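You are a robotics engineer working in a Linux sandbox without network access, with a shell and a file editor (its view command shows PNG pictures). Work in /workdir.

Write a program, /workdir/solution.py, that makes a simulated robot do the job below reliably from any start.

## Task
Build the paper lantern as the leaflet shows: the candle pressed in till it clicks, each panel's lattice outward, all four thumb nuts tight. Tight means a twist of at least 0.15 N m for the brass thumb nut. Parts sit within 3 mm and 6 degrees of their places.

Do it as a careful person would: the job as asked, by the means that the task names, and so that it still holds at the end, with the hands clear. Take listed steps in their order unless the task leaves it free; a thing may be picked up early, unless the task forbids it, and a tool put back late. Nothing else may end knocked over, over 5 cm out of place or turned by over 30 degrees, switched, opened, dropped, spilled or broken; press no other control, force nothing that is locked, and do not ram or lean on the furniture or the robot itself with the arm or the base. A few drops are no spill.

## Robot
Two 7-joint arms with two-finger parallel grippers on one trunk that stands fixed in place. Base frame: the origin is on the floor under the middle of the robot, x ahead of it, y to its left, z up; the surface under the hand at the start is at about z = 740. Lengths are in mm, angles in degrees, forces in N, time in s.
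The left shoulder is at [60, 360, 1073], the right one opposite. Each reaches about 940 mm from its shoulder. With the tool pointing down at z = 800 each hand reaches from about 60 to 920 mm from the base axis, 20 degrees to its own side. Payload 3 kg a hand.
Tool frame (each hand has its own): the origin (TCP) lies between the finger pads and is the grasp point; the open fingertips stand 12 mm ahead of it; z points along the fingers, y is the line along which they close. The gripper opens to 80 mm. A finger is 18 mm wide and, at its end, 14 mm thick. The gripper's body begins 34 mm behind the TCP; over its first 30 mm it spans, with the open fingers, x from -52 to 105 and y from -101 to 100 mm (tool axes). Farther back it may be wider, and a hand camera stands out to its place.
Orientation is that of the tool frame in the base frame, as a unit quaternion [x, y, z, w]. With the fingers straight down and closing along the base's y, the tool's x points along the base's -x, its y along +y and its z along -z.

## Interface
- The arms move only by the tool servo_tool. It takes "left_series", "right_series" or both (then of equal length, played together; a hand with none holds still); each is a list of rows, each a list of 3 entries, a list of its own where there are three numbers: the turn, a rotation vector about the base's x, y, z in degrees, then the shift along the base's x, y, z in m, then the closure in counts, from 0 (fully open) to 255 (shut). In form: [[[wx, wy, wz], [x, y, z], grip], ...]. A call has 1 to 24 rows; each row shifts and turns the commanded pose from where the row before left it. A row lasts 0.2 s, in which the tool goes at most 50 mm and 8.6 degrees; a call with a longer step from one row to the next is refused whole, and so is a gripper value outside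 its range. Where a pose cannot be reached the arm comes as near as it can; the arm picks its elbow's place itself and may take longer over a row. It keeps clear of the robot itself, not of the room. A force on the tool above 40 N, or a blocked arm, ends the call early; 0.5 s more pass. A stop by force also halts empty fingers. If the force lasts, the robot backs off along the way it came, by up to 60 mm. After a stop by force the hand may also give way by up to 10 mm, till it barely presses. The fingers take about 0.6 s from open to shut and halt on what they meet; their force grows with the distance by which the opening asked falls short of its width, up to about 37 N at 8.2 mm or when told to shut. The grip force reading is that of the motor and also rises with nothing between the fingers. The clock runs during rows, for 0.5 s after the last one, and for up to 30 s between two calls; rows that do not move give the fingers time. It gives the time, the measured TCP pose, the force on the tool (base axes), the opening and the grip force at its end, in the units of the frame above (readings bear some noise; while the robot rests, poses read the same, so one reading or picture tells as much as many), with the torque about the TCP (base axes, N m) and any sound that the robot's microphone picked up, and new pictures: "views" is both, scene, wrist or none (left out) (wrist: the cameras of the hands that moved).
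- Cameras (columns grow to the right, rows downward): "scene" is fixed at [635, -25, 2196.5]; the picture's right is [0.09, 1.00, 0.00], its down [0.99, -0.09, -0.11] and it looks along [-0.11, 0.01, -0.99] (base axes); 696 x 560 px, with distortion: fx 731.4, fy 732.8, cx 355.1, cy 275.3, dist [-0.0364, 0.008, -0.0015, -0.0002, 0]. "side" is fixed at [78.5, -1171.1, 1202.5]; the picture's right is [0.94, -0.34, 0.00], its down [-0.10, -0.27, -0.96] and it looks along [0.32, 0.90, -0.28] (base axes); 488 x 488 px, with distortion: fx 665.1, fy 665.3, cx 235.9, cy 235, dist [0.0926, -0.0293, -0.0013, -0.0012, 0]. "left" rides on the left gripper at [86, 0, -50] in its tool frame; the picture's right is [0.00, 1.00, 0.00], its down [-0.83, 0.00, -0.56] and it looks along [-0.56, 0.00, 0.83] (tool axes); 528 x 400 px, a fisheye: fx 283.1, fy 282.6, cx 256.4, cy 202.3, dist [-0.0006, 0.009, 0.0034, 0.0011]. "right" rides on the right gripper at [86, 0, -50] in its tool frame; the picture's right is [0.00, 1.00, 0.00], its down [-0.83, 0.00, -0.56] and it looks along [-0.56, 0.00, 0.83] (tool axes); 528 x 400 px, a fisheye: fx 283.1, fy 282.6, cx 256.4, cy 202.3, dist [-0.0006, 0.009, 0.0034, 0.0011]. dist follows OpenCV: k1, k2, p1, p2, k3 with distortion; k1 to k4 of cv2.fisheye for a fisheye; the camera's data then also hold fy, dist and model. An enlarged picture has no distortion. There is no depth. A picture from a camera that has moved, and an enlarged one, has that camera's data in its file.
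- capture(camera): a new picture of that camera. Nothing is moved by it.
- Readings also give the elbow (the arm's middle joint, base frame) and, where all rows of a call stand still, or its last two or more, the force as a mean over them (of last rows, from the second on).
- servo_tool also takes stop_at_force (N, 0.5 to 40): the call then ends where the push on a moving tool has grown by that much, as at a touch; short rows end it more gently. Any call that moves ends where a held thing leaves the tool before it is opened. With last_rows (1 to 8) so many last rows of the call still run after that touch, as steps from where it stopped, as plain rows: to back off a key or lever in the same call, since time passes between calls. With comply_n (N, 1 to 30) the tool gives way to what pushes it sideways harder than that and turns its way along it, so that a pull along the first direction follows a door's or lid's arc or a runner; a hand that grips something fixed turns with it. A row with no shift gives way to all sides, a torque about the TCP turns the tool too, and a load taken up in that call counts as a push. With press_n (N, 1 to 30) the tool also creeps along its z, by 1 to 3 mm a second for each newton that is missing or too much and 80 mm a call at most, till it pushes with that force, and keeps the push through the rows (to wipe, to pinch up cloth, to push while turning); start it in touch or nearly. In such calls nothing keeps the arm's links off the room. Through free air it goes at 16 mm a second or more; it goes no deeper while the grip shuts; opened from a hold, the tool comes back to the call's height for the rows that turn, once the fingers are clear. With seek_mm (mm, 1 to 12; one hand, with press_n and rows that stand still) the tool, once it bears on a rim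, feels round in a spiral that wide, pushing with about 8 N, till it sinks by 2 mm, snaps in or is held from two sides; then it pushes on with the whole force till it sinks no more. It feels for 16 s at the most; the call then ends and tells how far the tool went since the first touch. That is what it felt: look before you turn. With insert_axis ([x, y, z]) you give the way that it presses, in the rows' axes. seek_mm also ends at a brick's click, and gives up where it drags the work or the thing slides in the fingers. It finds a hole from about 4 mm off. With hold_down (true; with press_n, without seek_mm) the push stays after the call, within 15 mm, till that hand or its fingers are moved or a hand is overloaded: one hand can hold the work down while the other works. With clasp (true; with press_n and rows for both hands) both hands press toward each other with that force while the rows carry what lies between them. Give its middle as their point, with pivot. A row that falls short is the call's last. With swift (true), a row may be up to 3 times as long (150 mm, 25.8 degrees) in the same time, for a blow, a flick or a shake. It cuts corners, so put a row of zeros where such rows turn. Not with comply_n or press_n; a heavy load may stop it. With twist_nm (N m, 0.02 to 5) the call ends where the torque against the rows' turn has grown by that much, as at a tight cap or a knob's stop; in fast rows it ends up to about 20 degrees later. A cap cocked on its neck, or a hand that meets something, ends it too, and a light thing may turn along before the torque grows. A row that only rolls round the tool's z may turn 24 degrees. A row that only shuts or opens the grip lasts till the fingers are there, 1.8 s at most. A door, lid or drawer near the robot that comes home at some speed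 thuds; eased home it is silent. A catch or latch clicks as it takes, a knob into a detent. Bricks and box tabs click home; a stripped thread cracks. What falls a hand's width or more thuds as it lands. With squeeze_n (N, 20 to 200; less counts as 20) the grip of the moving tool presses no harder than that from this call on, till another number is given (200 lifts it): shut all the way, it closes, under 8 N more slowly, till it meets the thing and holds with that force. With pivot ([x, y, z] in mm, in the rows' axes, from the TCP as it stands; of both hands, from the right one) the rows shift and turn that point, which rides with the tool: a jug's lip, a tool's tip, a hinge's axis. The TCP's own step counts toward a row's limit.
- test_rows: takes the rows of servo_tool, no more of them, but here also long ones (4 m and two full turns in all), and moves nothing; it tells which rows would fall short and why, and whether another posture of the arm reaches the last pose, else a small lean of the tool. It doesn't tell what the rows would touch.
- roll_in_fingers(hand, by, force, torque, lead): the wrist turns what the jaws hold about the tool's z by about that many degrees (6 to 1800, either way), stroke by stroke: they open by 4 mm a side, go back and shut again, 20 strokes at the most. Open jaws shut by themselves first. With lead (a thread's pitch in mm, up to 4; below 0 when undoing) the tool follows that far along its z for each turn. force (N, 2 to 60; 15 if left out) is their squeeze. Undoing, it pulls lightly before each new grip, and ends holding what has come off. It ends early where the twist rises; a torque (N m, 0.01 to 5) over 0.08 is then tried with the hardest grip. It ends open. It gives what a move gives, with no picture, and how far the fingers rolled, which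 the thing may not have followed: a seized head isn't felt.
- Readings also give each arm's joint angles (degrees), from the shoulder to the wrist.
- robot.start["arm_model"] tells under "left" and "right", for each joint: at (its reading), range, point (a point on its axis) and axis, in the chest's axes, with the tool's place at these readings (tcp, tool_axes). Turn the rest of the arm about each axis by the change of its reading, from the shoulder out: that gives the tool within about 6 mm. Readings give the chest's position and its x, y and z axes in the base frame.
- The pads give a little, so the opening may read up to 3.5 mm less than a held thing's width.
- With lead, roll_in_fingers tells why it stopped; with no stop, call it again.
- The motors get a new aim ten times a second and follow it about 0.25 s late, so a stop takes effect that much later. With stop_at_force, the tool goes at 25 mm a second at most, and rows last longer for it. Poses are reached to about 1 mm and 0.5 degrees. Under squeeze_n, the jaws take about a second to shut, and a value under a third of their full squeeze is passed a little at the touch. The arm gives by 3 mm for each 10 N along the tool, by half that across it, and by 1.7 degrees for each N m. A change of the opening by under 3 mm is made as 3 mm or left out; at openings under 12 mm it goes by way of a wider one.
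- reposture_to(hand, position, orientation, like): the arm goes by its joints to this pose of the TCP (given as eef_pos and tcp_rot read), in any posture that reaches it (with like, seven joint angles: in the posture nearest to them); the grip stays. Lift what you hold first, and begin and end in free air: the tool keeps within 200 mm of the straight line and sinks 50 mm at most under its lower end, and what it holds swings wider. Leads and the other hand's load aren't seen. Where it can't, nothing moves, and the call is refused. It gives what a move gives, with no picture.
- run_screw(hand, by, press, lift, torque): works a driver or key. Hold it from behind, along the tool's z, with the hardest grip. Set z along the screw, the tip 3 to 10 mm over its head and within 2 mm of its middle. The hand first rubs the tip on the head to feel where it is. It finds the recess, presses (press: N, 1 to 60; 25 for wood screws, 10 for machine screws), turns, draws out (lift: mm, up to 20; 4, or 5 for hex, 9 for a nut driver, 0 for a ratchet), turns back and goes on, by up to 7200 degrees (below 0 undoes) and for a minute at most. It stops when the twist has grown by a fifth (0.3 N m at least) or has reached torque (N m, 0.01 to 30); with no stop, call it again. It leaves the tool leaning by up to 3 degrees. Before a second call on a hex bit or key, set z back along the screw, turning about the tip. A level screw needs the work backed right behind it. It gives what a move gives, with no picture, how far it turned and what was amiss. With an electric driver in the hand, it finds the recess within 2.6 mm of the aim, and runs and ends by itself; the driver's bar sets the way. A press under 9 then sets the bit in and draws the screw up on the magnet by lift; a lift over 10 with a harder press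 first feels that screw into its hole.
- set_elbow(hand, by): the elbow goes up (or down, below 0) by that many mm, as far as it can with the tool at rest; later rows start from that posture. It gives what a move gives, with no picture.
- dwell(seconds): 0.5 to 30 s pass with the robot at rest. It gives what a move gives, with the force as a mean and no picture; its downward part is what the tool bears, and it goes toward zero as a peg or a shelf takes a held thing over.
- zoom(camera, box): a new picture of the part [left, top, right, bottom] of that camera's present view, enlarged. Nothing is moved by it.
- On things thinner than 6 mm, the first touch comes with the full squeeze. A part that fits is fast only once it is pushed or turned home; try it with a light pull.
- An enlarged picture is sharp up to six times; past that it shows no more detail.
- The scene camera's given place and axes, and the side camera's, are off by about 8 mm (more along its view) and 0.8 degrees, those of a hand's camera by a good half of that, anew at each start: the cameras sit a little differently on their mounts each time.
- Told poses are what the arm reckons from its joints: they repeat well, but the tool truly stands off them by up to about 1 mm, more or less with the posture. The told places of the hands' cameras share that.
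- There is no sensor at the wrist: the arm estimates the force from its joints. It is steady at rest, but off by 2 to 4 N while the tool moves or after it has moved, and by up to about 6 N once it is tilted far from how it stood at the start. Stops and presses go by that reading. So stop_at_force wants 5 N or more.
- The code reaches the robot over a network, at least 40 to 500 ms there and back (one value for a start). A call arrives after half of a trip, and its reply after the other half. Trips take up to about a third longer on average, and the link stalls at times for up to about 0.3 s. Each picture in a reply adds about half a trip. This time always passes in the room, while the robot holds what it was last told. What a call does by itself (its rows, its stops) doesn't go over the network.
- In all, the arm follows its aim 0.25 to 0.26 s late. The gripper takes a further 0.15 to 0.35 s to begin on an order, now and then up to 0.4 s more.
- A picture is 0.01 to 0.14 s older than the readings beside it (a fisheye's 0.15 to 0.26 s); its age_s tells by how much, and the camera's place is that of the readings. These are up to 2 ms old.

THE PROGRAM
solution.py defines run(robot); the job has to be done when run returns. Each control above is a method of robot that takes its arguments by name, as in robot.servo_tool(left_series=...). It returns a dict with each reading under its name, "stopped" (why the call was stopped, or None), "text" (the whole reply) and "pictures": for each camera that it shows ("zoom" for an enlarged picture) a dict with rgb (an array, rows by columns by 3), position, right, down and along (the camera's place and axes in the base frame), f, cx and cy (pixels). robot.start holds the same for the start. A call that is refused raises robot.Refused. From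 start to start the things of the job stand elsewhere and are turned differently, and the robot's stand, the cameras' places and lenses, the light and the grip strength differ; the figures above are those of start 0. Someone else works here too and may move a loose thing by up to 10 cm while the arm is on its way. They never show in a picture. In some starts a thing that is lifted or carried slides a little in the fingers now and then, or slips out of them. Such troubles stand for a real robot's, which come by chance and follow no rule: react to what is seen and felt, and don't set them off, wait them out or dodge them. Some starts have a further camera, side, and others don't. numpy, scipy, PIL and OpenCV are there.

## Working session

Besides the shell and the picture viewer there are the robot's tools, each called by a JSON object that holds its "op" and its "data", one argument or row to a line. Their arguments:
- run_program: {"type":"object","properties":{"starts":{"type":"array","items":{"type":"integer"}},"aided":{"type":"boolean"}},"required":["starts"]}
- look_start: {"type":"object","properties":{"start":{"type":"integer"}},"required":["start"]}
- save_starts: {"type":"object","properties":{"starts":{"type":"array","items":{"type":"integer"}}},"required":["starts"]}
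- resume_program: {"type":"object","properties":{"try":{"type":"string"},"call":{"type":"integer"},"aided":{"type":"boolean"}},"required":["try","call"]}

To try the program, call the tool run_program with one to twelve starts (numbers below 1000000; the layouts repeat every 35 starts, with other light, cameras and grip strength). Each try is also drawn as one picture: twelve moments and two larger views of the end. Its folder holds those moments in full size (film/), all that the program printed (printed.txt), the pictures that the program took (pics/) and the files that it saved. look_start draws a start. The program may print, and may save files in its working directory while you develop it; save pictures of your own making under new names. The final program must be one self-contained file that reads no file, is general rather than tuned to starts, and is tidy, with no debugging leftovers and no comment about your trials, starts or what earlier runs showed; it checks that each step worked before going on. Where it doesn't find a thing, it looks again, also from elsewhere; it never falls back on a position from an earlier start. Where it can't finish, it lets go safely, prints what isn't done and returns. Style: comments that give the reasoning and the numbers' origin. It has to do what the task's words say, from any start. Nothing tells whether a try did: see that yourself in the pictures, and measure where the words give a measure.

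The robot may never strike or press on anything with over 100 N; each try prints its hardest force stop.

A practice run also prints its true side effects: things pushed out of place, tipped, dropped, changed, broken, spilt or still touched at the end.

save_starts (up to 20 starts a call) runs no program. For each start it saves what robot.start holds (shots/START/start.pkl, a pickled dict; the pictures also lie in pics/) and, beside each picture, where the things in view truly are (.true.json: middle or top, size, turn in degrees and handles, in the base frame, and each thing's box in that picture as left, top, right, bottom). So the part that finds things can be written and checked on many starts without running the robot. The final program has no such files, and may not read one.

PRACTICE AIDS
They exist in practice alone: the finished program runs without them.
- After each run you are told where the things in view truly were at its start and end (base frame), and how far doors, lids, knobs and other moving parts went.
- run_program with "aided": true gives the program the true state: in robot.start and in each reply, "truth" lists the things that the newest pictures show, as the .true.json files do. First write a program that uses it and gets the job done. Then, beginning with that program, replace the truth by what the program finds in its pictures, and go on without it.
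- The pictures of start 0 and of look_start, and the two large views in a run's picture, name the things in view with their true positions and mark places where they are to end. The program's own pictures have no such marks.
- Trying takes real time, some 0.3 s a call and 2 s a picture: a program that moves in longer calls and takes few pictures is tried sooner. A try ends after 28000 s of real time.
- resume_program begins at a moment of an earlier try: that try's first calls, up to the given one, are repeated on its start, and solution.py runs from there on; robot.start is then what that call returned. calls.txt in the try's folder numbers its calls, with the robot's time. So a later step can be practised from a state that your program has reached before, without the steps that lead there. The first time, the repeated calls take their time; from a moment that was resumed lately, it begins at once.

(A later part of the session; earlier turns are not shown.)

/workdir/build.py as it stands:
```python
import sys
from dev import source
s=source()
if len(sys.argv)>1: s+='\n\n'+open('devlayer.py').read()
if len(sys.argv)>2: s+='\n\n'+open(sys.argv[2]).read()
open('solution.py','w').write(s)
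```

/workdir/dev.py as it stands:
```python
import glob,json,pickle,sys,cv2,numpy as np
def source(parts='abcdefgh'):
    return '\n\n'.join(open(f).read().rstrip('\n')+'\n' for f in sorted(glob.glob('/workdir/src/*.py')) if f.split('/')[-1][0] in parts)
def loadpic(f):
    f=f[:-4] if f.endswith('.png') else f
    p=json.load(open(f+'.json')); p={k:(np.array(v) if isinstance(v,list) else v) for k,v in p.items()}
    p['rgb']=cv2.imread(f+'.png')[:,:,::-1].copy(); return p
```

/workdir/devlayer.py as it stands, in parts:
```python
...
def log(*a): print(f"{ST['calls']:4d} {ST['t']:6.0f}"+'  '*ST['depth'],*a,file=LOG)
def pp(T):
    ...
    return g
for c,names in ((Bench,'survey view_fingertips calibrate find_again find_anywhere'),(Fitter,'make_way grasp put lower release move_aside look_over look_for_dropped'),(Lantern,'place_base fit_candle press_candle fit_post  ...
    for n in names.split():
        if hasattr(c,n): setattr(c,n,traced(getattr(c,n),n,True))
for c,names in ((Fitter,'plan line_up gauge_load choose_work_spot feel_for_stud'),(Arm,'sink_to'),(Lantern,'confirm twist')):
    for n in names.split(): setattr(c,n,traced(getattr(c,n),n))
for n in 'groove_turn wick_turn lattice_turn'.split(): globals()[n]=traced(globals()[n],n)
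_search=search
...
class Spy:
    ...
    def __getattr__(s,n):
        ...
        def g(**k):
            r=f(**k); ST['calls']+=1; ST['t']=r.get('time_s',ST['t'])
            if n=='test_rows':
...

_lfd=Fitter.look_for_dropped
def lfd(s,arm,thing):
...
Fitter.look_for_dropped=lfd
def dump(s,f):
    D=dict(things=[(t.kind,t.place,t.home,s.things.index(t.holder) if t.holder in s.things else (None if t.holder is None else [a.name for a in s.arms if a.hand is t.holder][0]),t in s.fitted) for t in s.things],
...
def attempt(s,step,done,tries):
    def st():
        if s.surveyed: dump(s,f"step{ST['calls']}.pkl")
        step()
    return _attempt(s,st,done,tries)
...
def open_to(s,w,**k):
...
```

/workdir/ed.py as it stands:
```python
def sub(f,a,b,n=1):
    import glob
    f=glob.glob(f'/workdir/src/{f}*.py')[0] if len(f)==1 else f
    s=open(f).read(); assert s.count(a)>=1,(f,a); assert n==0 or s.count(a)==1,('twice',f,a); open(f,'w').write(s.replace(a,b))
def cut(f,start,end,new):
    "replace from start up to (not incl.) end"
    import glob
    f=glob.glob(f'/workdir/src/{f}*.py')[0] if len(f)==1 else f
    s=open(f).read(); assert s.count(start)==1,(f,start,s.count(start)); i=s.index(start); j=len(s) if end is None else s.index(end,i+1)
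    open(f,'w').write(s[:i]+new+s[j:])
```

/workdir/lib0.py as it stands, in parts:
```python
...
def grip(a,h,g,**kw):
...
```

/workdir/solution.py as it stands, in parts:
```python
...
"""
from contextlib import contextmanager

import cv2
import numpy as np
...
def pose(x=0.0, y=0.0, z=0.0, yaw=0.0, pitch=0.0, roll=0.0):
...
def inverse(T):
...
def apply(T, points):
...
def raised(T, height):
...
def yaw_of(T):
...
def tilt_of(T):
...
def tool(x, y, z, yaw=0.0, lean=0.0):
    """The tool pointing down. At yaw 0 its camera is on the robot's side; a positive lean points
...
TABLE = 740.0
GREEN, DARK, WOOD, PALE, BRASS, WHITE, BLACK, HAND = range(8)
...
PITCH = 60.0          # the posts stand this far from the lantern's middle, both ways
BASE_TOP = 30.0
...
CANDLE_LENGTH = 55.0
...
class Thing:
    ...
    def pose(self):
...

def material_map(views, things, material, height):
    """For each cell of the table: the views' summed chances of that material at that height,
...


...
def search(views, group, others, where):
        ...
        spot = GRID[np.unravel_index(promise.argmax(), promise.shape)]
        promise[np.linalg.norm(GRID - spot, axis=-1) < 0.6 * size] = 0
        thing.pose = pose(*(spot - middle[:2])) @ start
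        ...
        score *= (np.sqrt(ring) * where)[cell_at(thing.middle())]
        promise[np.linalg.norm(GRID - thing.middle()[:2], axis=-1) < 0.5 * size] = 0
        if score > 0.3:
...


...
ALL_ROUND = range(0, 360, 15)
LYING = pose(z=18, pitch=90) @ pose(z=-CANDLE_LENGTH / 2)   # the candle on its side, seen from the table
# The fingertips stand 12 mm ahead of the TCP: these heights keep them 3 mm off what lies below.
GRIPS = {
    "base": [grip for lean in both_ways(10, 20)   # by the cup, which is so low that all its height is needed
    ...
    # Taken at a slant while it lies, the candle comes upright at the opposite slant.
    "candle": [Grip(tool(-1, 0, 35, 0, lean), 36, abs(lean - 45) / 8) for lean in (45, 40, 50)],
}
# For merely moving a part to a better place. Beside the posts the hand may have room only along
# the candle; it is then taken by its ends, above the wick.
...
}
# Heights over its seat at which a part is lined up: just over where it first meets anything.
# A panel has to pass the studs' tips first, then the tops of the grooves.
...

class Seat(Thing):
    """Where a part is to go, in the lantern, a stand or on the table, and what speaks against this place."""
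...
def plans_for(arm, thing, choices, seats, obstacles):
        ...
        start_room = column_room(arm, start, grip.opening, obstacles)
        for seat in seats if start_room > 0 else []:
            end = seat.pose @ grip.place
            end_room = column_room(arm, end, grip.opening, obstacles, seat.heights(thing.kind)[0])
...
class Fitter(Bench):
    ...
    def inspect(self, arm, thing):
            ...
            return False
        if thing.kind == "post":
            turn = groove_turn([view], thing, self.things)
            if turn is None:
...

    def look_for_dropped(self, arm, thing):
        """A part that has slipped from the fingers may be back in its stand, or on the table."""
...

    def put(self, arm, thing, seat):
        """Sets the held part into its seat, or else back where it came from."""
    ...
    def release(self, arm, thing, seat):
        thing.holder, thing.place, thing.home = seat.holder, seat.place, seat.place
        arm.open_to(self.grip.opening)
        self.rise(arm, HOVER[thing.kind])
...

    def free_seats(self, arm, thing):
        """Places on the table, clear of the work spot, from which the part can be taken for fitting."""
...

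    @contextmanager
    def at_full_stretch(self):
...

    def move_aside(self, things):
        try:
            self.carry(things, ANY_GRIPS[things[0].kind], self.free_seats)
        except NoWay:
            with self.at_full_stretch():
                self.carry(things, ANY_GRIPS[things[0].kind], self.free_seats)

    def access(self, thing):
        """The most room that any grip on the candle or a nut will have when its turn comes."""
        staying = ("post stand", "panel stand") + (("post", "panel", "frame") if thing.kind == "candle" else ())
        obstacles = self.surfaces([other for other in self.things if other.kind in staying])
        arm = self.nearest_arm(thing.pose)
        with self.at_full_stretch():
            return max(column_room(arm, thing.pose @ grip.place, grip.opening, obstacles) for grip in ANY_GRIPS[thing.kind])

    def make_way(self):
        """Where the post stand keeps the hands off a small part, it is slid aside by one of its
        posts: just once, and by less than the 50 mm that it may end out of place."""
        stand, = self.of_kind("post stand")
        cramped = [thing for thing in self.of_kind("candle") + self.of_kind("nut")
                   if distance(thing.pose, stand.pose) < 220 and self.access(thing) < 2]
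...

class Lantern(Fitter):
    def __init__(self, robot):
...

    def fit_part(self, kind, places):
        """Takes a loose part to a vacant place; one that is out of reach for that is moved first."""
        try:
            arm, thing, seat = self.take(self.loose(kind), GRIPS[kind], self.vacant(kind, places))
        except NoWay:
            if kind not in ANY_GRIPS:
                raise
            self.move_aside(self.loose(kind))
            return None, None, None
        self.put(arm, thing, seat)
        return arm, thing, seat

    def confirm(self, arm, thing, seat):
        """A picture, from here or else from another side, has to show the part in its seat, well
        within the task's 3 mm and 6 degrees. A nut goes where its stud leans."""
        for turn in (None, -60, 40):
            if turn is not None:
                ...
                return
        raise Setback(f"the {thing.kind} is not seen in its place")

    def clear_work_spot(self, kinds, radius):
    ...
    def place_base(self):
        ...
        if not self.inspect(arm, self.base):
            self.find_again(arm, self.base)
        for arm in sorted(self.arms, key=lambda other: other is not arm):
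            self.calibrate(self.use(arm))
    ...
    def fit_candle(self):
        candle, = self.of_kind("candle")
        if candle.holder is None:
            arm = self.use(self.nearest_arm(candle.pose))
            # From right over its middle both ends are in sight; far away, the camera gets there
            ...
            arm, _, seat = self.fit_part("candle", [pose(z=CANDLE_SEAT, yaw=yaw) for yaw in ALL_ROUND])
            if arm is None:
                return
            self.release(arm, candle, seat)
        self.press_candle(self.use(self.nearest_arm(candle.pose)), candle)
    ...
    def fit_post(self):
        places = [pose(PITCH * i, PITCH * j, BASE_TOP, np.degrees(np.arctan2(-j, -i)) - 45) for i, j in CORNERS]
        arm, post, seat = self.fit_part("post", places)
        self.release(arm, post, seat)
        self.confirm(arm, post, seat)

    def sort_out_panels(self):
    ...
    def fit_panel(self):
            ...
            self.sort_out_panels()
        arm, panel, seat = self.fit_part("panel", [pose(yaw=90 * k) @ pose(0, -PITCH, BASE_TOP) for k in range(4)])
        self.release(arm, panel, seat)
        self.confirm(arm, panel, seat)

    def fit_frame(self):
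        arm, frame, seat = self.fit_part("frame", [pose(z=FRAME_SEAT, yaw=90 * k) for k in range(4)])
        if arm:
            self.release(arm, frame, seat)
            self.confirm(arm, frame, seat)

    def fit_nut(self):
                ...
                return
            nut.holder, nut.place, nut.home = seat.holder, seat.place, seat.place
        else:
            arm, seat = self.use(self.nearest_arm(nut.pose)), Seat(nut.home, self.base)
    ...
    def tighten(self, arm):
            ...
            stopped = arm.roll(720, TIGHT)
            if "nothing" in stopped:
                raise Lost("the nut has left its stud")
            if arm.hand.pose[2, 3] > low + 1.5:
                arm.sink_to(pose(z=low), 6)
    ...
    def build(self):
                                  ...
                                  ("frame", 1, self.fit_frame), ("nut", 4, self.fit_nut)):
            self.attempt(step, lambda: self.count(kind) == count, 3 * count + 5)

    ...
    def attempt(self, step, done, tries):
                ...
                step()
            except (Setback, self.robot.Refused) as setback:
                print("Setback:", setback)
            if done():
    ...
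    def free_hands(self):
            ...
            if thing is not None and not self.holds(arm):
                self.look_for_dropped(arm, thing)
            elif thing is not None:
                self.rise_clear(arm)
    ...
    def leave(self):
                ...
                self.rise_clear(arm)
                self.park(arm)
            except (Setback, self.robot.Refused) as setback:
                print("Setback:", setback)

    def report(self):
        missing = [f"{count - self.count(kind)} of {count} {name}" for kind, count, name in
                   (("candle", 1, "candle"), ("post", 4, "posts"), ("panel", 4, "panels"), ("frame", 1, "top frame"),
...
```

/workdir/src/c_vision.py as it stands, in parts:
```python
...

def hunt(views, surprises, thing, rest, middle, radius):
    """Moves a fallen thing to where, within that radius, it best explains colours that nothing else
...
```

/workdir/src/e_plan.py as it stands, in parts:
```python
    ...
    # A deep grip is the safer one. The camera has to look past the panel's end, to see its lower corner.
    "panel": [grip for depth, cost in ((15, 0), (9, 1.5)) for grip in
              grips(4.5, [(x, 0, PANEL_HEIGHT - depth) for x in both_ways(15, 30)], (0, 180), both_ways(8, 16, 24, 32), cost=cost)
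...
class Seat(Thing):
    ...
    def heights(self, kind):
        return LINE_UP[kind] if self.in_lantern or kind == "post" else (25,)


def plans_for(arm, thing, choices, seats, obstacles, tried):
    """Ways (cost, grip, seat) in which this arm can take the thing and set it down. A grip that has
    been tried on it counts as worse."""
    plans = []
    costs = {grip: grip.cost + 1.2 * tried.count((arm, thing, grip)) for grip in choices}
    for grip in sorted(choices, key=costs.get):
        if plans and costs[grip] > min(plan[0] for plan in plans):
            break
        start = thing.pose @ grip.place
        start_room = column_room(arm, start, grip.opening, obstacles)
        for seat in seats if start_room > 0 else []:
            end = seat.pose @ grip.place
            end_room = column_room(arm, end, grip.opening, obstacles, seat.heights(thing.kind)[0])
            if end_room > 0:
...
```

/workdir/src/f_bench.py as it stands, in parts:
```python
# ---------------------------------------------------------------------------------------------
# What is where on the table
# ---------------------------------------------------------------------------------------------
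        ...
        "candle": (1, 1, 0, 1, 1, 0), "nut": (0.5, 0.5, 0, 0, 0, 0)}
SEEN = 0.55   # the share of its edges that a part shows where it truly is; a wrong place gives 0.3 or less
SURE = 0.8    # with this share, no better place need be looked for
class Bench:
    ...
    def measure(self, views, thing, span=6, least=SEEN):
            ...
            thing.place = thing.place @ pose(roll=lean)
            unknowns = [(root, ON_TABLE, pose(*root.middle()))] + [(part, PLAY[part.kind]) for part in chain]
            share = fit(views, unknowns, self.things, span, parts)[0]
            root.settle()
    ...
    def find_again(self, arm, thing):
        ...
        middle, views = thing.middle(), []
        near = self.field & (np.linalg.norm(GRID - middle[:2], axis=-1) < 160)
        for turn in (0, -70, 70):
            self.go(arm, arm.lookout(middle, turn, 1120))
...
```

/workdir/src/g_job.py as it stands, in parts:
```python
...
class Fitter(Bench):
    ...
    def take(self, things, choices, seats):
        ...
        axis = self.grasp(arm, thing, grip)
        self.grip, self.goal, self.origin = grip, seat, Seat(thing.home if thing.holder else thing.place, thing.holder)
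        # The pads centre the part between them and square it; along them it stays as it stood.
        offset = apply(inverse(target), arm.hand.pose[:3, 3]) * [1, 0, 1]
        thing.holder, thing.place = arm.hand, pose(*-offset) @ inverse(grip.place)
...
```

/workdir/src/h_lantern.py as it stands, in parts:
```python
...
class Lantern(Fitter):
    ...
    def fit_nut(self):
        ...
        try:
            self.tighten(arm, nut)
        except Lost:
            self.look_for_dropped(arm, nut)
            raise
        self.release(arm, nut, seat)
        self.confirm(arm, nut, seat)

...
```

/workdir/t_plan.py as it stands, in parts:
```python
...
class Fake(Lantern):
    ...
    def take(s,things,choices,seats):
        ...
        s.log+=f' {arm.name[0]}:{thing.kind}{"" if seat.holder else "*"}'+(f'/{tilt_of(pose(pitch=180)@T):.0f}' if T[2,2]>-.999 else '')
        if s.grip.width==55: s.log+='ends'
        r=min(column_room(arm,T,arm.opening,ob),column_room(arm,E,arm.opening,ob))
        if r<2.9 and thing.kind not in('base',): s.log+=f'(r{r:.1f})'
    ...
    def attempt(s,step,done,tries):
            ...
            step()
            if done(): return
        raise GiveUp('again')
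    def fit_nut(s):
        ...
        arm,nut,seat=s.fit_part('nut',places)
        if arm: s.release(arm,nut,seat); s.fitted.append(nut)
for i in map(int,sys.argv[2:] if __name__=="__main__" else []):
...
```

```bash
cd /workdir && cat > /tmp/p3.py <<'EOF'
from ed import *
cut('c','def hunt(','''# ---------------------------------------------------------------------------------------------
# Measuring things by their edges''','''def hunt(views, surprises, thing, rest, where, aloft):
    """Moves a fallen thing to where, among these cells, it best explains colours that nothing else
    does, by breeding from random poses; gives the score, up to 1 for each view. rest: a pose in
    which it can lie on the table. aloft: whether it may also lie higher, or lean."""
    random = np.random.default_rng(0)
    corners = np.concatenate([solid.corners for solid in thing.solids])
    centre = (corners.min(0) + corners.max(0)) / 2
    solids = [solid for solid in thing.solids if solid.material != BLACK]
    points = np.concatenate([0.8 * solid.edge_points + 0.2 * solid.corners.mean(0) for solid in solids]) - centre
    materials = np.concatenate([np.full(len(solid.edge_points), solid.material) for solid in solids])
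    chosen = random.permutation(len(points))[:48]
    points, materials, corners = points[chosen], materials[chosen], corners - centre

    def rate(genes):
        """A pose's genes: x, y, yaw; its lean about x and y, and the height of its lowest corner."""
        turns = Rotation.from_euler("zxy", genes[:, 2:5], degrees=True).as_matrix() @ rest[:3, :3]
        places = np.c_[genes[:, :2], TABLE + np.abs(genes[:, 5]) - (turns[:, 2] @ corners.T).min(1)]
        cloud = places[:, None] + points @ turns.transpose(0, 2, 1)
        scores = -np.linalg.norm(genes[:, 3:] / (300, 300, 1000), axis=1) - 9 * ~where[cell_at(places)]
        for view, (surprise, reach) in zip(views, surprises):
            rows, columns, shown = view.look_up(cloud, reach > 0)
            shown &= reach[rows, columns] > np.linalg.norm(cloud - view.camera[:3, 3], axis=-1) - 3
            scores += (surprise[rows, columns, materials] * shown).mean(1)
        return scores, turns, places

    free, count = np.repeat([1, aloft], 3), int(np.clip(3 * where.sum(), 3000, 30000))
    genes = random.uniform((-3, -3, 0, -45, -45, 0), (3, 3, 360, 45, 45, 190), (count, 6)) * free
    genes[::2, 3:] = 0
    genes[:, :2] += random.choice(GRID[where], count)
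    for step in np.geomspace(8, 0.4, 20):
        genes = genes[np.argsort(-rate(genes)[0])[:60]]
        genes = np.r_[genes, np.repeat(genes, 6, 0) + random.normal(0, step, (360, 6)) * free * (random.random((360, 6)) < 0.6)]
    scores, turns, places = rate(genes[:1])
    found = pose(*places[0])
    found[:3, :3] = turns[0]
    thing.pose = found @ pose(*-centre)
    return scores[0]


''')
sub('c','''def material_map(''','''def cells_near(point, radius):
    return np.linalg.norm(GRID - point[:2], axis=-1) < radius


def material_map(''')
sub('c','''        promise[np.linalg.norm(GRID - spot, axis=-1) < 0.6 * size] = 0''','''        promise[cells_near(spot, 0.6 * size)] = 0''')
sub('c','''        promise[np.linalg.norm(GRID - thing.middle()[:2], axis=-1) < 0.5 * size] = 0''','''        promise[cells_near(thing.middle(), 0.5 * size)] = 0''')
sub('f','''        near = self.field & (np.linalg.norm(GRID - middle[:2], axis=-1) < 160)
''','''        near = self.field & cells_near(middle, 160)
''')
sub('f','''SEEN = 0.55 ''','''# The ways in which a part can come to lie.
RESTING = {"base": [pose()], "frame": [pose()], "candle": [pose(pitch=90), pose()], "post": [pose(pitch=90)],
           "panel": [pose(roll=90), pose(roll=-90)], "nut": [pose(), pose(roll=180), pose(pitch=90)]}
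SEEN = 0.55 ''')
sub('f','''            unknowns = [(root, ON_TABLE, pose(*root.middle()))] + [(part, PLAY[part.kind]) for part in chain]
''','''            unknowns = [(root, (4,) * 6 if root.aloft else ON_TABLE, pose(*root.middle()))]
            unknowns += [(part, PLAY[part.kind]) for part in chain]
''')
open('src/f_bench.py','a').write('''
    # ---- Finding a part that has fallen

    def miss(self, thing):
        """Till it is found, its model lies on the floor, where it is in nobody's way."""
        middle = thing.middle()
        thing.holder, thing.place = None, pose(*middle[:2])

    def missing(self):
        return [thing for thing in self.things if thing.pose[2, 3] == 0]

    def views_from(self, lookouts, sight=None):
        """Views from those of these lookouts that the arm nearest to them gets to."""
        arm, views = self.use(self.nearest_arm(pose(*np.mean([lookout[0] for lookout in lookouts], 0)))), []
        for lookout in lookouts:
            place = arm.lookout(*lookout)
            if arm.reaches(place) and place[0, 3] > 260 and room(arm, place, 80, self.obstacles()) > 5:
                self.go(arm, place)
                views.append(arm.look() if sight is None else arm.zoom(sight, 20))
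        return views

    def identify(self, thing):
        """Looks closely at what may be the thing and tries each way of lying; tells whether one fits."""
        middle, sight = thing.middle(), thing.corners()
        self.miss(thing)
        height = max(middle[2] + 150, 985 + 80 * (np.ptp(sight, axis=0).max() > 100))
        views = self.views_from([(middle, turn, height, 60) for turn in (30, -50, -130)], sight)
        surprises = [view.surprise(self.things) for view in views]
        best = (0.7, None, False)
        for thing.aloft in (False, True):
            for rest in RESTING[thing.kind] if views and best[0] < 0.85 else []:
                hunt(views, surprises, thing, rest, cells_near(middle, 25), thing.aloft)
                share = self.measure(views, thing, 5) - 0.05 * thing.aloft
                if share > best[0]:
                    best = share, thing.pose, thing.aloft
        thing.place, thing.aloft = pose(*middle[:2]) if best[1] is None else best[1], best[2]
        return best[1] is not None

    def look_for(self, thing, seats):
        """Finds a missing part: in one of these seats, or else ever farther from where it was lost."""
        lost, decoys = thing.place, []
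        point = lost[:3, 3]
        for radius, lookouts in ((220, [(point, turn, 1080) for turn in (30, -50, -130)]),
                                 (380, [(point + (140 * i, 140 * j, 0), -30, 1100) for i, j in CORNERS]), (900, None)):
            views = self.views_from(lookouts) if lookouts else self.look_around()
            for seat in seats if views else []:
                thing.sit(seat)
                if self.measure([view for view in views if view.mount is views[0].mount], thing, 8, 0.7):
                    return True
            for _ in range(3 if views else 0):
                thing.holder, thing.place = None, lost
                surprises = [view.surprise(self.things + decoys) for view in views]
                score, thing.place = max(((hunt(views, surprises, thing, rest, self.field & cells_near(point, radius), True),
                                           thing.place) for rest in RESTING[thing.kind]), key=lambda entry: entry[0])
                decoy = Thing(thing.kind, thing.place)
                if score < 0.3:
                    break
                if self.identify(thing):
                    return True
                decoys.append(decoy)
            thing.holder, thing.place = None, lost
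        return False
''')
cut('g','    def look_for_dropped(','    def put(','')
sub('g','''        thing.holder, thing.place, thing.home = seat.holder, seat.place, seat.place
        arm.open_to(self.grip.opening)''','''        thing.sit(seat)
        arm.open_to(self.grip.opening)''')
sub('h','''            nut.holder, nut.place, nut.home = seat.holder, seat.place, seat.place
''','''            nut.sit(seat)
''')
sub('h','''        try:
            self.tighten(arm, nut)
        except Lost:
            self.look_for_dropped(arm, nut)
            raise
''','''        self.tighten(arm, nut)
''')
sub('h','''            if "nothing" in stopped:
''','''            if "nothing" in stopped:
                self.miss(nut)
''')
sub('h','''        raise Setback(f"the {thing.kind} is not seen in its place")
''','''        self.miss(thing)
        raise Setback(f"the {thing.kind} is not seen in its place")
''')
sub('h','''            self.find_again(arm, self.base)
            raise Setback("the candle is not seen in its cup")''','''            self.miss(candle)
            raise Setback("the candle is not seen in its cup")''')
sub('h','''                self.look_for_dropped(arm, thing)
            elif''','''                self.miss(thing)
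                arm.open_to(self.grip.opening)
            elif''')
sub('h','''                self.park(arm)

    def let_go''','''                self.park(arm)
        for thing in self.missing():
            if not self.look_for(thing, [seat for seat in (self.goal, self.origin) if seat.holder]):
                raise GiveUp(f"the {thing.kind} that has fallen is not to be seen")

    def let_go''')
# ---- tipping
sub('e','''class Seat(Thing):''','''def grips_as_it_lies(nut, leans):
    """Grips across a nut's flange, however it lies. With the tool at a slant the fingers stay a
    little short, so that their tips still clear the table when the slant is reversed."""
    axis, middle = nut.pose[:3, 2], apply(nut.pose, (0, 0, 10.5))
    yaws = range(0, 360, 20) if abs(axis[2]) > 0.7 else np.degrees(np.arctan2(axis[1], axis[0])) + np.array([0, 180])
    floor = nut.corners()[:, 2].min()
    return [Grip(inverse(nut.pose) @ pose(*middle[:2], floor, yaw) @ tool(-4 * np.sign(lean), 0, 16, 0, lean), 23, abs(lean) / 20)
            for yaw in yaws for lean in leans]


class Seat(Thing):''')
sub('e','''        return LINE_UP[kind] if self.in_lantern or kind == "post" else (25,)
''','''        return LINE_UP[kind] if self.in_lantern or kind == "post" else (25,)

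    def taking(self, thing, grip):
        return self


class TiltedSeat(Seat):
    """Its place is that of the tool: the part is set on the table below, as it then hangs."""

    def taking(self, thing, grip):
        place = self.place @ inverse(grip.place)
        lowest = min(apply(place, solid.corners)[:, 2].min() for solid in thing.solids)
        if tilt_of(place) < tilt_of(thing.pose) - 65:
            return Seat(raised(place, TABLE - lowest), cost=self.cost)
        return None
''')
sub('e','''        for seat in seats if start_room > 0 else []:
''','''        for seat in filter(None, [seat.taking(thing, grip) for seat in seats if start_room > 0]):
''')
cut('g','    def free_seats(','    @contextmanager','''    def free_spots(self, arm, thing):
        """Places on the table in easy reach and clear of the work spot, with their costs, from near to far."""
        edge, low, tall = self.clearance(thing)
        size = np.linalg.norm(np.ptp(thing.corners()[:, :2], axis=0)) / 2
        reach = np.linalg.norm(GRID - arm.shoulder[:2], axis=-1)
        fine = ((np.minimum(edge, low) > max(70, size + 15)) & (tall > 110) & (reach > 380) & (reach < 640)
                & ~cells_near(self.work_spot[:2, 3], 240))
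        costs = np.where(fine, np.linalg.norm(GRID - thing.pose[:2, 3], axis=-1) / 300 + 60 / (1 + low), np.inf)
        while costs.min() < np.inf:
            cell = np.unravel_index(costs.argmin(), costs.shape)
            yield pose(*GRID[cell], TABLE), costs[cell]
            costs[cells_near(GRID[cell], 70)] = np.inf

    def free_seats(self, arm, thing):
        """Places from which the part can be taken for fitting; a fallen one is to lie there as it does now."""
        obstacles, seats = self.obstacles(thing), []
        rest = max(RESTING[thing.kind] + [pose(pitch=90, roll=roll) for roll in (90, 180, 270)], key=lambda T: T[2, :3] @ thing.pose[2, :3])
        model = Thing(thing.kind, rest)
        model.settle()
        rest = pose(*-model.middle()[:2], -TABLE) @ model.place
        for spot, cost in self.free_spots(arm, thing):
            if tilt_of(rest) == 0:
                places = [spot @ pose(yaw=yaw_of(thing.pose) + arm.heading(spot) - arm.heading(thing.pose)) @ rest]
            else:
                places = [spot @ pose(yaw=arm.heading(spot) + turn) @ rest for turn in (-90, 0, 90, 180)]
            seats += [Seat(place, cost=cost) for place in places if (thing.kind == "nut" and tilt_of(rest) > 0)
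                      or any(column_room(arm, place @ grip.place, grip.opening, obstacles) > 5 for grip in GRIPS[thing.kind])]
            if len(seats) >= 6:
                break
        return seats

    def tilted_seats(self, arm, thing):
        return [TiltedSeat(spot @ tool(0, 0, 0, arm.heading(spot) + turn, lean), cost=cost)
                for spot, cost in islice(self.free_spots(arm, thing), 5) for turn in range(0, 360, 45) for lean in TIPPING]

''')
sub('a','from contextlib import contextmanager\n','from contextlib import contextmanager\nfrom itertools import islice\n')
sub('e','''# Heights over its seat''','''TIPPING = (-46, 32)   # the leans at which the plug and the camera just clear the table
# Heights over its seat''')
cut('g','    def move_aside(','    def access(','''    def move_aside(self, things):
        """Takes one of these parts, which all lie alike, to a better place."""
        thing = things[0]
        fallen = thing.kind == "nut" and tilt_of(thing.pose) > 45
        choices = grips_as_it_lies(thing, both_ways(15, 30)) if fallen else ANY_GRIPS[thing.kind]
        try:
            self.carry(things, choices, self.free_seats)
        except NoWay:
            with self.at_full_stretch():
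                self.carry(things, choices, self.free_seats)

    def tip_up(self, nut):
        """Turns a fallen nut by most of a quarter turn toward upright, and lets it drop the rest."""
        try:
            self.carry([nut], grips_as_it_lies(nut, TIPPING), self.tilted_seats)
            self.miss(nut)
        except NoWay:
            self.move_aside([nut])

''')
sub('h','''        except NoWay:
            if kind not in ANY_GRIPS:
                raise
            self.move_aside(self.loose(kind))
            return None, None, None
''','''        except NoWay:
            self.rearrange(self.loose(kind))
            return None, None, None
''')
sub('h','''    def confirm(self''','''    def rearrange(self, things):
        """Brings one of these parts a step nearer to where and how it can be taken for fitting."""
        kind = things[0].kind
        upright = [thing for thing in things if tilt_of(thing.pose) < 45]
        if kind == "nut" and not upright:
            self.tip_up(things[0])
        elif kind in ANY_GRIPS:
            self.move_aside(upright or things[:1])
        else:
            raise NoWay(f"no grip takes the {kind} to its place")

    def confirm(self''')
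sub('h','''        if candle.holder is None:
            arm = self.use(self.nearest_arm(candle.pose))''','''        if tilt_of(candle.pose) > 45:
            arm = self.use(self.nearest_arm(candle.pose))''')
sub('h','''pose(z=-CANDLE_LENGTH / 2)
            arm, _, seat''','''pose(z=-CANDLE_LENGTH / 2)
        if candle.holder is None:
            arm, _, seat''')
sub('e','''for lean in (45, 40, 50)],
''','''for lean in (45, 40, 50)]
    + grips(36, [(0, 0, 42)], range(0, 360, 30), both_ways(20), cost=2),   # if it has landed on its foot
''')
sub('h','''        arm, post, seat = self.fit_part("post", places)
        self.release(arm, post, seat)
        self.confirm(arm, post, seat)
''','''        self.finish(*self.fit_part("post", places))
''')
sub('h','''        arm, panel, seat = self.fit_part("panel", [pose(yaw=90 * k) @ pose(0, -PITCH, BASE_TOP) for k in range(4)])
        self.release(arm, panel, seat)
        self.confirm(arm, panel, seat)
''','''        self.finish(*self.fit_part("panel", [pose(yaw=90 * k) @ pose(0, -PITCH, BASE_TOP) for k in range(4)]))
''')
sub('h','''        arm, frame, seat = self.fit_part("frame", [pose(z=FRAME_SEAT, yaw=90 * k) for k in range(4)])
        if arm:
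            self.release(arm, frame, seat)
            self.confirm(arm, frame, seat)
''','''        self.finish(*self.fit_part("frame", [pose(z=FRAME_SEAT, yaw=90 * k) for k in range(4)]))
''')
sub('h','''        self.tighten(arm, nut)
        self.release(arm, nut, seat)
        self.confirm(arm, nut, seat)
''','''        self.tighten(arm, nut)
        self.finish(arm, nut, seat)
''')
sub('h','''    def confirm(self, arm, thing, seat):
        """A picture, from here or else from another side, has to show the part in its seat, well
        within the task's 3 mm and 6 degrees. A nut goes where its stud leans."""
''','''    def finish(self, arm, thing, seat):
        """Lets go. A picture, from here or else from another side, then has to show the part in its
        seat, well within the task's 3 mm and 6 degrees. A nut goes where its stud leans."""
        self.release(arm, thing, seat)
''')
cut('h','    def fit_part(','    def rearrange(','''    def fit_part(self, kind, places):
        """Takes a loose part to a vacant place; gives the arm, which still holds it, the part and its seat."""
        try:
            arm, thing, seat = self.take(self.loose(kind), GRIPS[kind], self.vacant(kind, places, self.base))
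        except NoWay:
            self.rearrange(self.loose(kind))
            raise Detour from None
        self.put(arm, thing, seat)
        return arm, thing, seat

''')
sub('h','''            if arm is None:
                return
            self.release(arm, candle''','''            self.release(arm, candle''')
sub('h','''            if arm is None:
                return
            nut.sit''','''            nut.sit''')
sub('h','''                step()
            except (Setback''','''                step()
            except Detour:
                pass
            except (Setback''')
sub('h','''class Lantern(Fitter):''','''class Detour(Exception):
    """A part has been moved or turned to where it can be taken; the step begins anew."""


class Lantern(Fitter):''')
sub('h','3 * count + 5)','4 * count + 6)')
sub('g','''        if thing.kind == "post":
            turn = groove_turn''','''        if thing.kind == "post" and thing.holder:
            turn = groove_turn''')
sub('g','''        self.grip, self.goal, self.origin = grip, seat, Seat(thing.home if thing.holder else thing.place, thing.holder)
''','''        self.grip, self.goal, self.origin = grip, seat, Seat(thing.home if thing.holder else thing.place, thing.holder)
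        thing.aloft = False
''')
# dev layer
f='/workdir/devlayer.py'
sub(f,"(Bench,'survey view_fingertips calibrate find_again find_anywhere'),(Fitter,'make_way grasp put lower release move_aside look_over look_for_dropped')","(Bench,'survey view_fingertips calibrate find_again find_anywhere look_for identify'),(Fitter,'make_way grasp put lower release move_aside tip_up look_over')")
sub(f,"(Arm,'sink_to'),(Lantern,'confirm twist')","(Arm,'sink_to unwind'),(Lantern,'twist')")
sub(f,"fit_nut tighten')","fit_nut tighten finish')")
sub(f,"'groove_turn wick_turn lattice_turn'","'groove_turn wick_turn lattice_turn hunt'")
cut(f,'_lfd=Fitter','def dump(','''_lf=Bench.look_for
def lf(s,thing,seats):
    dump(s,f"state{ST['calls']}.pkl"); return _lf(s,thing,seats)
Bench.look_for=lf
''')
sub(f,"        if s.surveyed: dump(s,f\"step{ST['calls']}.pkl\")\n","        if s.surveyed: dump(s,f\"step{ST['calls']}.pkl\"); log('joints',*[np.round(a.joints).astype(int) for a in s.arms])\n")
sub(f,"r=f(**k); ST['calls']+=1;","r=f(**k); ST['calls']+=1;")
EOF
python3 /tmp/p3.py && python3 build.py dev && python3 -c "import ast;ast.parse(open('/workdir/solution.py').read())" && cat > t_h.py <<'EOF'
from sv import *
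for run,st,pic in (('034_start19','state407','456_right'),('034_start19','state442','493_right'),('034_start69','state548','607_left'),('034_start69','state603','664_left')):
    b=load_state(f'runs/{run}/{st}.pkl'); arm=[a for a in b.arms if a.name in pic][0]
    nut=[t for t in b.of_kind('nut') if t not in b.fitted and t.holder is not None][0]; b.miss(nut); pt=nut.pose[:3,3]
    arm.opening=37; v=arm.view(loadpic(f'runs/{run}/pics/{pic}'))
    t=time.time(); s=[v.surprise(b.things)]; print('surprise',time.time()-t)
    for rest in RESTING['nut']:
        t=time.time(); sc=hunt([v],s,nut,rest,b.field&cells_near(pt,220),True); print(run,st,round(sc,2),pp(nut.pose),round(time.time()-t,1))
EOF
python3 t_h.py
```

```text
surprise 0.2502908706665039
034_start19 state407 0.77 (698.3 -272.5 740.5|-0.26 0.11 -29.37) 0.5
034_start19 state407 0.75 (698.8 -272.9 758.7|178.19 5.46 -166.29) 0.4
034_start19 state407 0.77 (693.4 -262.5 752.4|-77.41 89.81 -144.85) 0.4
surprise 0.26807165145874023
034_start19 state442 0.75 (360.6 -29.2 740.6|0.34 2.25 -131.95) 0.3
034_start19 state442 0.79 (359.5 -31.5 760.0|-179.18 0.87 76.94) 0.2
034_start19 state442 0.83 (366.2 -37.9 752.5|-98.76 85.11 41.19) 0.2
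surprise 0.23360180854797363
034_start69 state548 0.96 (845.0 185.8 740.8|0.06 -0.02 138.77) 0.4
034_start69 state548 0.97 (845.7 185.6 757.0|-179.92 0.10 -49.61) 0.4
034_start69 state548 0.96 (848.4 177.6 752.5|-125.79 89.34 -2.78) 0.4
surprise 0.28266286849975586
034_start69 state603 0.79 (430.4 58.1 913.9|11.27 -1.95 -167.50) 0.3
034_start69 state603 0.79 (432.7 56.6 927.6|-174.42 5.53 -34.53) 0.3
034_start69 state603 0.79 (440.0 60.8 919.4|23.89 76.28 -147.10) 0.3
```

```bash
cd /workdir && python3 - <<'EOF'
from ed import *
f='/workdir/t_plan.py'
sub(f,"""            step()
            if done(): return""","""            try: step()
            except Detour: pass
            if done(): return""")
sub(f,"""        if arm: s.release(arm,nut,seat); s.fitted.append(nut)""","""        s.release(arm,nut,seat); s.fitted.append(nut)""")
sub(f,"""        if s.grip.width==55: s.log+='ends'""","""        if s.grip.width==55: s.log+='ends'
        if thing.kind=='panel' and grip[2,3]>118: s.log+='^'""")
EOF
(timeout 570 python3 t_plan.py 330 0 2 4 6 8 10 12 14 16 18 20 22 24 > /tmp/a.txt 2>&1 & timeout 570 python3 t_plan.py 330 1 3 5 7 9 11 13 15 17 19 21 23 25 > /tmp/b.txt 2>&1; wait); cat /tmp/a.txt /tmp/b.txt | cut -c1-260
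```

```text
0  l:base*[480,-10,top828] candle/45 p p p p P P P^(r1.0) P l:frame n n n n*/10 n 41s
2  l:base*[450,-10,top828] candle/45 p p p p P P P^(r1.0) P l:frame n n n n*/10 n 27s
4  l:base*[500,75,top828] candle/45 p p p p P P P^(r1.0) P l:frame n n n n 34s
6  base*[455,-10,top828] candle/45 l:p p l:p p P panel P^(r1.0) P l:frame n n n n 31s
8  l:base*[450,155,top828] candle/45 l:p p l:p p P P P^(r1.0) P l:frame n n n*/10 n n*/10 n 26s
10  l:base*[450,-25,top892] candle* candle/45 p p p p panel P P^(r1.0) P l:frame n n n n 41s
12  base*[455,-95,top828] candle*/15ends candle/45 p p p p panel panel panel^(r1.0) panel l:frame n n n*/10 n n*/10 n 40s
14  l:base*[505,100,top828] candle*/15ends candle/45 p p p p P P P^(r1.0) P l:frame n n n*/10 n n*/20 n 29s
16  SLIDE[-39.78087581  -4.18113853][-0.1  1.   0. ] SLIDE[-39.78087581  -4.18113853][-1.  -0.1  0. ] l:base*/10[450,10,top894] l:candle* l:candle/45 p p p p P P P^(r1.0) P l:frame n n*/10 n l:n*/20 l:n n*/42 n 40s
18  l:base*[455,-145,top828] n* candle*/30 candle/40 p p p p/8 P P P^(r1.0) P l:frame l:n l:n l:n n*/10 n 43s
20  base*[510,-95,top828] candle/45 p p p p/8 P P/24 P^(r1.0) P l:frame n n n n*/20 n 30s
22  l:base*[465,-40,top828] n* candle* candle/45 p p p p panel P panel^(r1.0) P l:frame n n n n 41s
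24  base*[485,25,top828] l:candle/45 p p p p panel P P^(r1.0) P l:frame n n n n 30s
1  l:base*[460,55,top828] candle/45 p p p p P P P^(r1.0) P l:frame n n n n*/10 n 31s
3  l:base*[450,50,top828] n* candle/45 p p p p panel P P^(r1.0) panel l:frame n n n n*/30 n 33s
5  base*[490,-55,top828] candle/45 p p p p panel P panel/8(r2.0) P l:frame n n*/10 n n*/20 n l:n*/30 l:n 28s
7  l:base*[505,45,top828] candle/45 p p p p/8 P P P^(r1.0) P l:frame n n n n(r1.4) 37s
9  l:base*[475,45,top828] candle* candle/45 l:p p l:p p P P P^(r1.0) P l:frame n l:n n n*/30 n 36s
11  l:base*[455,-70,top828] candle* candle/45 p p p p panel P panel^(r1.0) P l:frame n n n n*/10 n 32s
13  base*[450,-145,top828] candle/45 p p p p P P panel^(r1.0) P l:frame n n(r1.7) n(r0.9) n*/10 n 28s
15  base*[470,-115,top828] n* candle* candle/45 p p p p panel P panel^(r1.0) P l:frame n n n n*/10 n 27s
17  l:n* l:n* l:base*[470,100,top828] candle/45 l:p p p p P P P^(r1.0) P l:frame n n l:n n 46s
19  base*/10[570,-25,top829] l:n* candle/45 p p p p P P P^(r1.0) P l:frame l:n n n n*/10 n 37s
21  l:base*[470,60,top828] candle* candle/45 p p p p P P P^(r1.0) P l:frame n n n n 34s
23  l:base*[445,160,top828] candle/45 p p p/8 p/8 P P P^(r1.0) P l:frame n n n n 34s
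25  SLIDE[  4.18113853 -39.78087581][-1.  -0.1  0. ] SLIDE[  4.18113853 -39.78087581][-0.1  1.   0. ] l:base*[455,85,top828] candle*/15 candle/45 p p p/8 p/8 P panel P^(r1.0) P l:frame l:n n n n 35s
```

```bash
cd /workdir && cat > t_d3.py <<'EOF'
from t_plan import *
from sv import pp
class F2(Fake):
    def take(s,things,choices,seats):
        if things[0].kind=='panel':
            arm,thing,grip,seat=s.plan(things,choices,seats)
            print('grip',pp(grip.place),'thing',pp(thing.pose),'seat',pp(seat.pose))
            for nm,T in (('start',thing.pose@grip.place),('end',seat.pose@grip.place)):
                print(nm,[(o.kind,round(column_room(arm,T,grip.opening,np.concatenate([apply(o.pose,x.surface) for x in o.solids])),1)) for o in s.others(thing) if distance(o.pose,T)<200])
        return super().take(things,choices,seats)
f=F2(FakeRobot(0)); f.i=0; f.log=''; f.edge=330; f.build()
EOF
python3 t_d3.py | cut -c1-260
```

```text
grip (-15.0 0.0 114.0|180.00 0.00 180.00) thing (642.0 225.0 748.0|0.00 0.00 -100.00) seat (435.0 29.7 770.0|0.00 0.00 -131.38)
start [('panel', np.float64(8.2)), ('panel', np.float64(18.0)), ('panel', np.float64(24.4)), ('panel stand', np.float64(925.0))]
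end [('base', np.float64(925.0)), ('post', np.float64(44.5)), ('post', np.float64(15.7)), ('post', np.float64(19.3)), ('post', np.float64(13.6)), ('candle', np.float64(925.0))]
grip (-15.0 0.0 114.0|180.00 0.00 180.00) thing (764.0 204.0 748.0|0.00 0.00 -100.00) seat (440.3 -55.0 770.0|0.00 0.00 -41.38)
start [('panel', np.float64(18.0)), ('panel', np.float64(7.1)), ('panel stand', np.float64(925.0))]
end [('base', np.float64(925.0)), ('post', np.float64(15.7)), ('panel', np.float64(28.2)), ('post', np.float64(13.6)), ('post', np.float64(44.5)), ('post', np.float64(19.3)), ('candle', np.float64(925.0)), ('nut', np.float64(925.0))]
grip (0.0 0.0 120.0|180.00 0.00 -0.00) thing (721.0 211.0 748.0|0.00 0.00 -100.00) seat (519.7 35.0 770.0|0.00 0.00 138.62)
start [('panel', np.float64(1.0)), ('panel stand', np.float64(925.0))]
end [('base', np.float64(925.0)), ('post', np.float64(33.0)), ('panel', np.float64(38.8)), ('post', np.float64(33.0)), ('post', np.float64(9.1)), ('post', np.float64(17.1)), ('panel', np.float64(27.2)), ('candle', np.float64(925.0)), ('nut', np.float64(925.0))
grip (-15.0 0.0 114.0|180.00 0.00 180.00) thing (686.0 217.0 748.0|0.00 0.00 -100.00) seat (525.0 -49.7 770.0|0.00 0.00 48.62)
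start [('panel stand', np.float64(925.0))]
end [('base', np.float64(925.0)), ('post', np.float64(13.6)), ('panel', np.float64(22.1)), ('post', np.float64(19.3)), ('post', np.float64(15.7)), ('panel', np.float64(30.4)), ('post', np.float64(44.5)), ('panel', np.float64(28.2)), ('candle', np.float64(925.0
```

```bash
cd /workdir && python3 - <<'EOF'
from ed import *
sub('e','for depth, cost in ((15, 0), (9, 1.5)) for','for depth, cost in ((15, 0), (9, 1.5), (4.5, 4)) for')
EOF
python3 build.py dev
```

```text
(no output)
```

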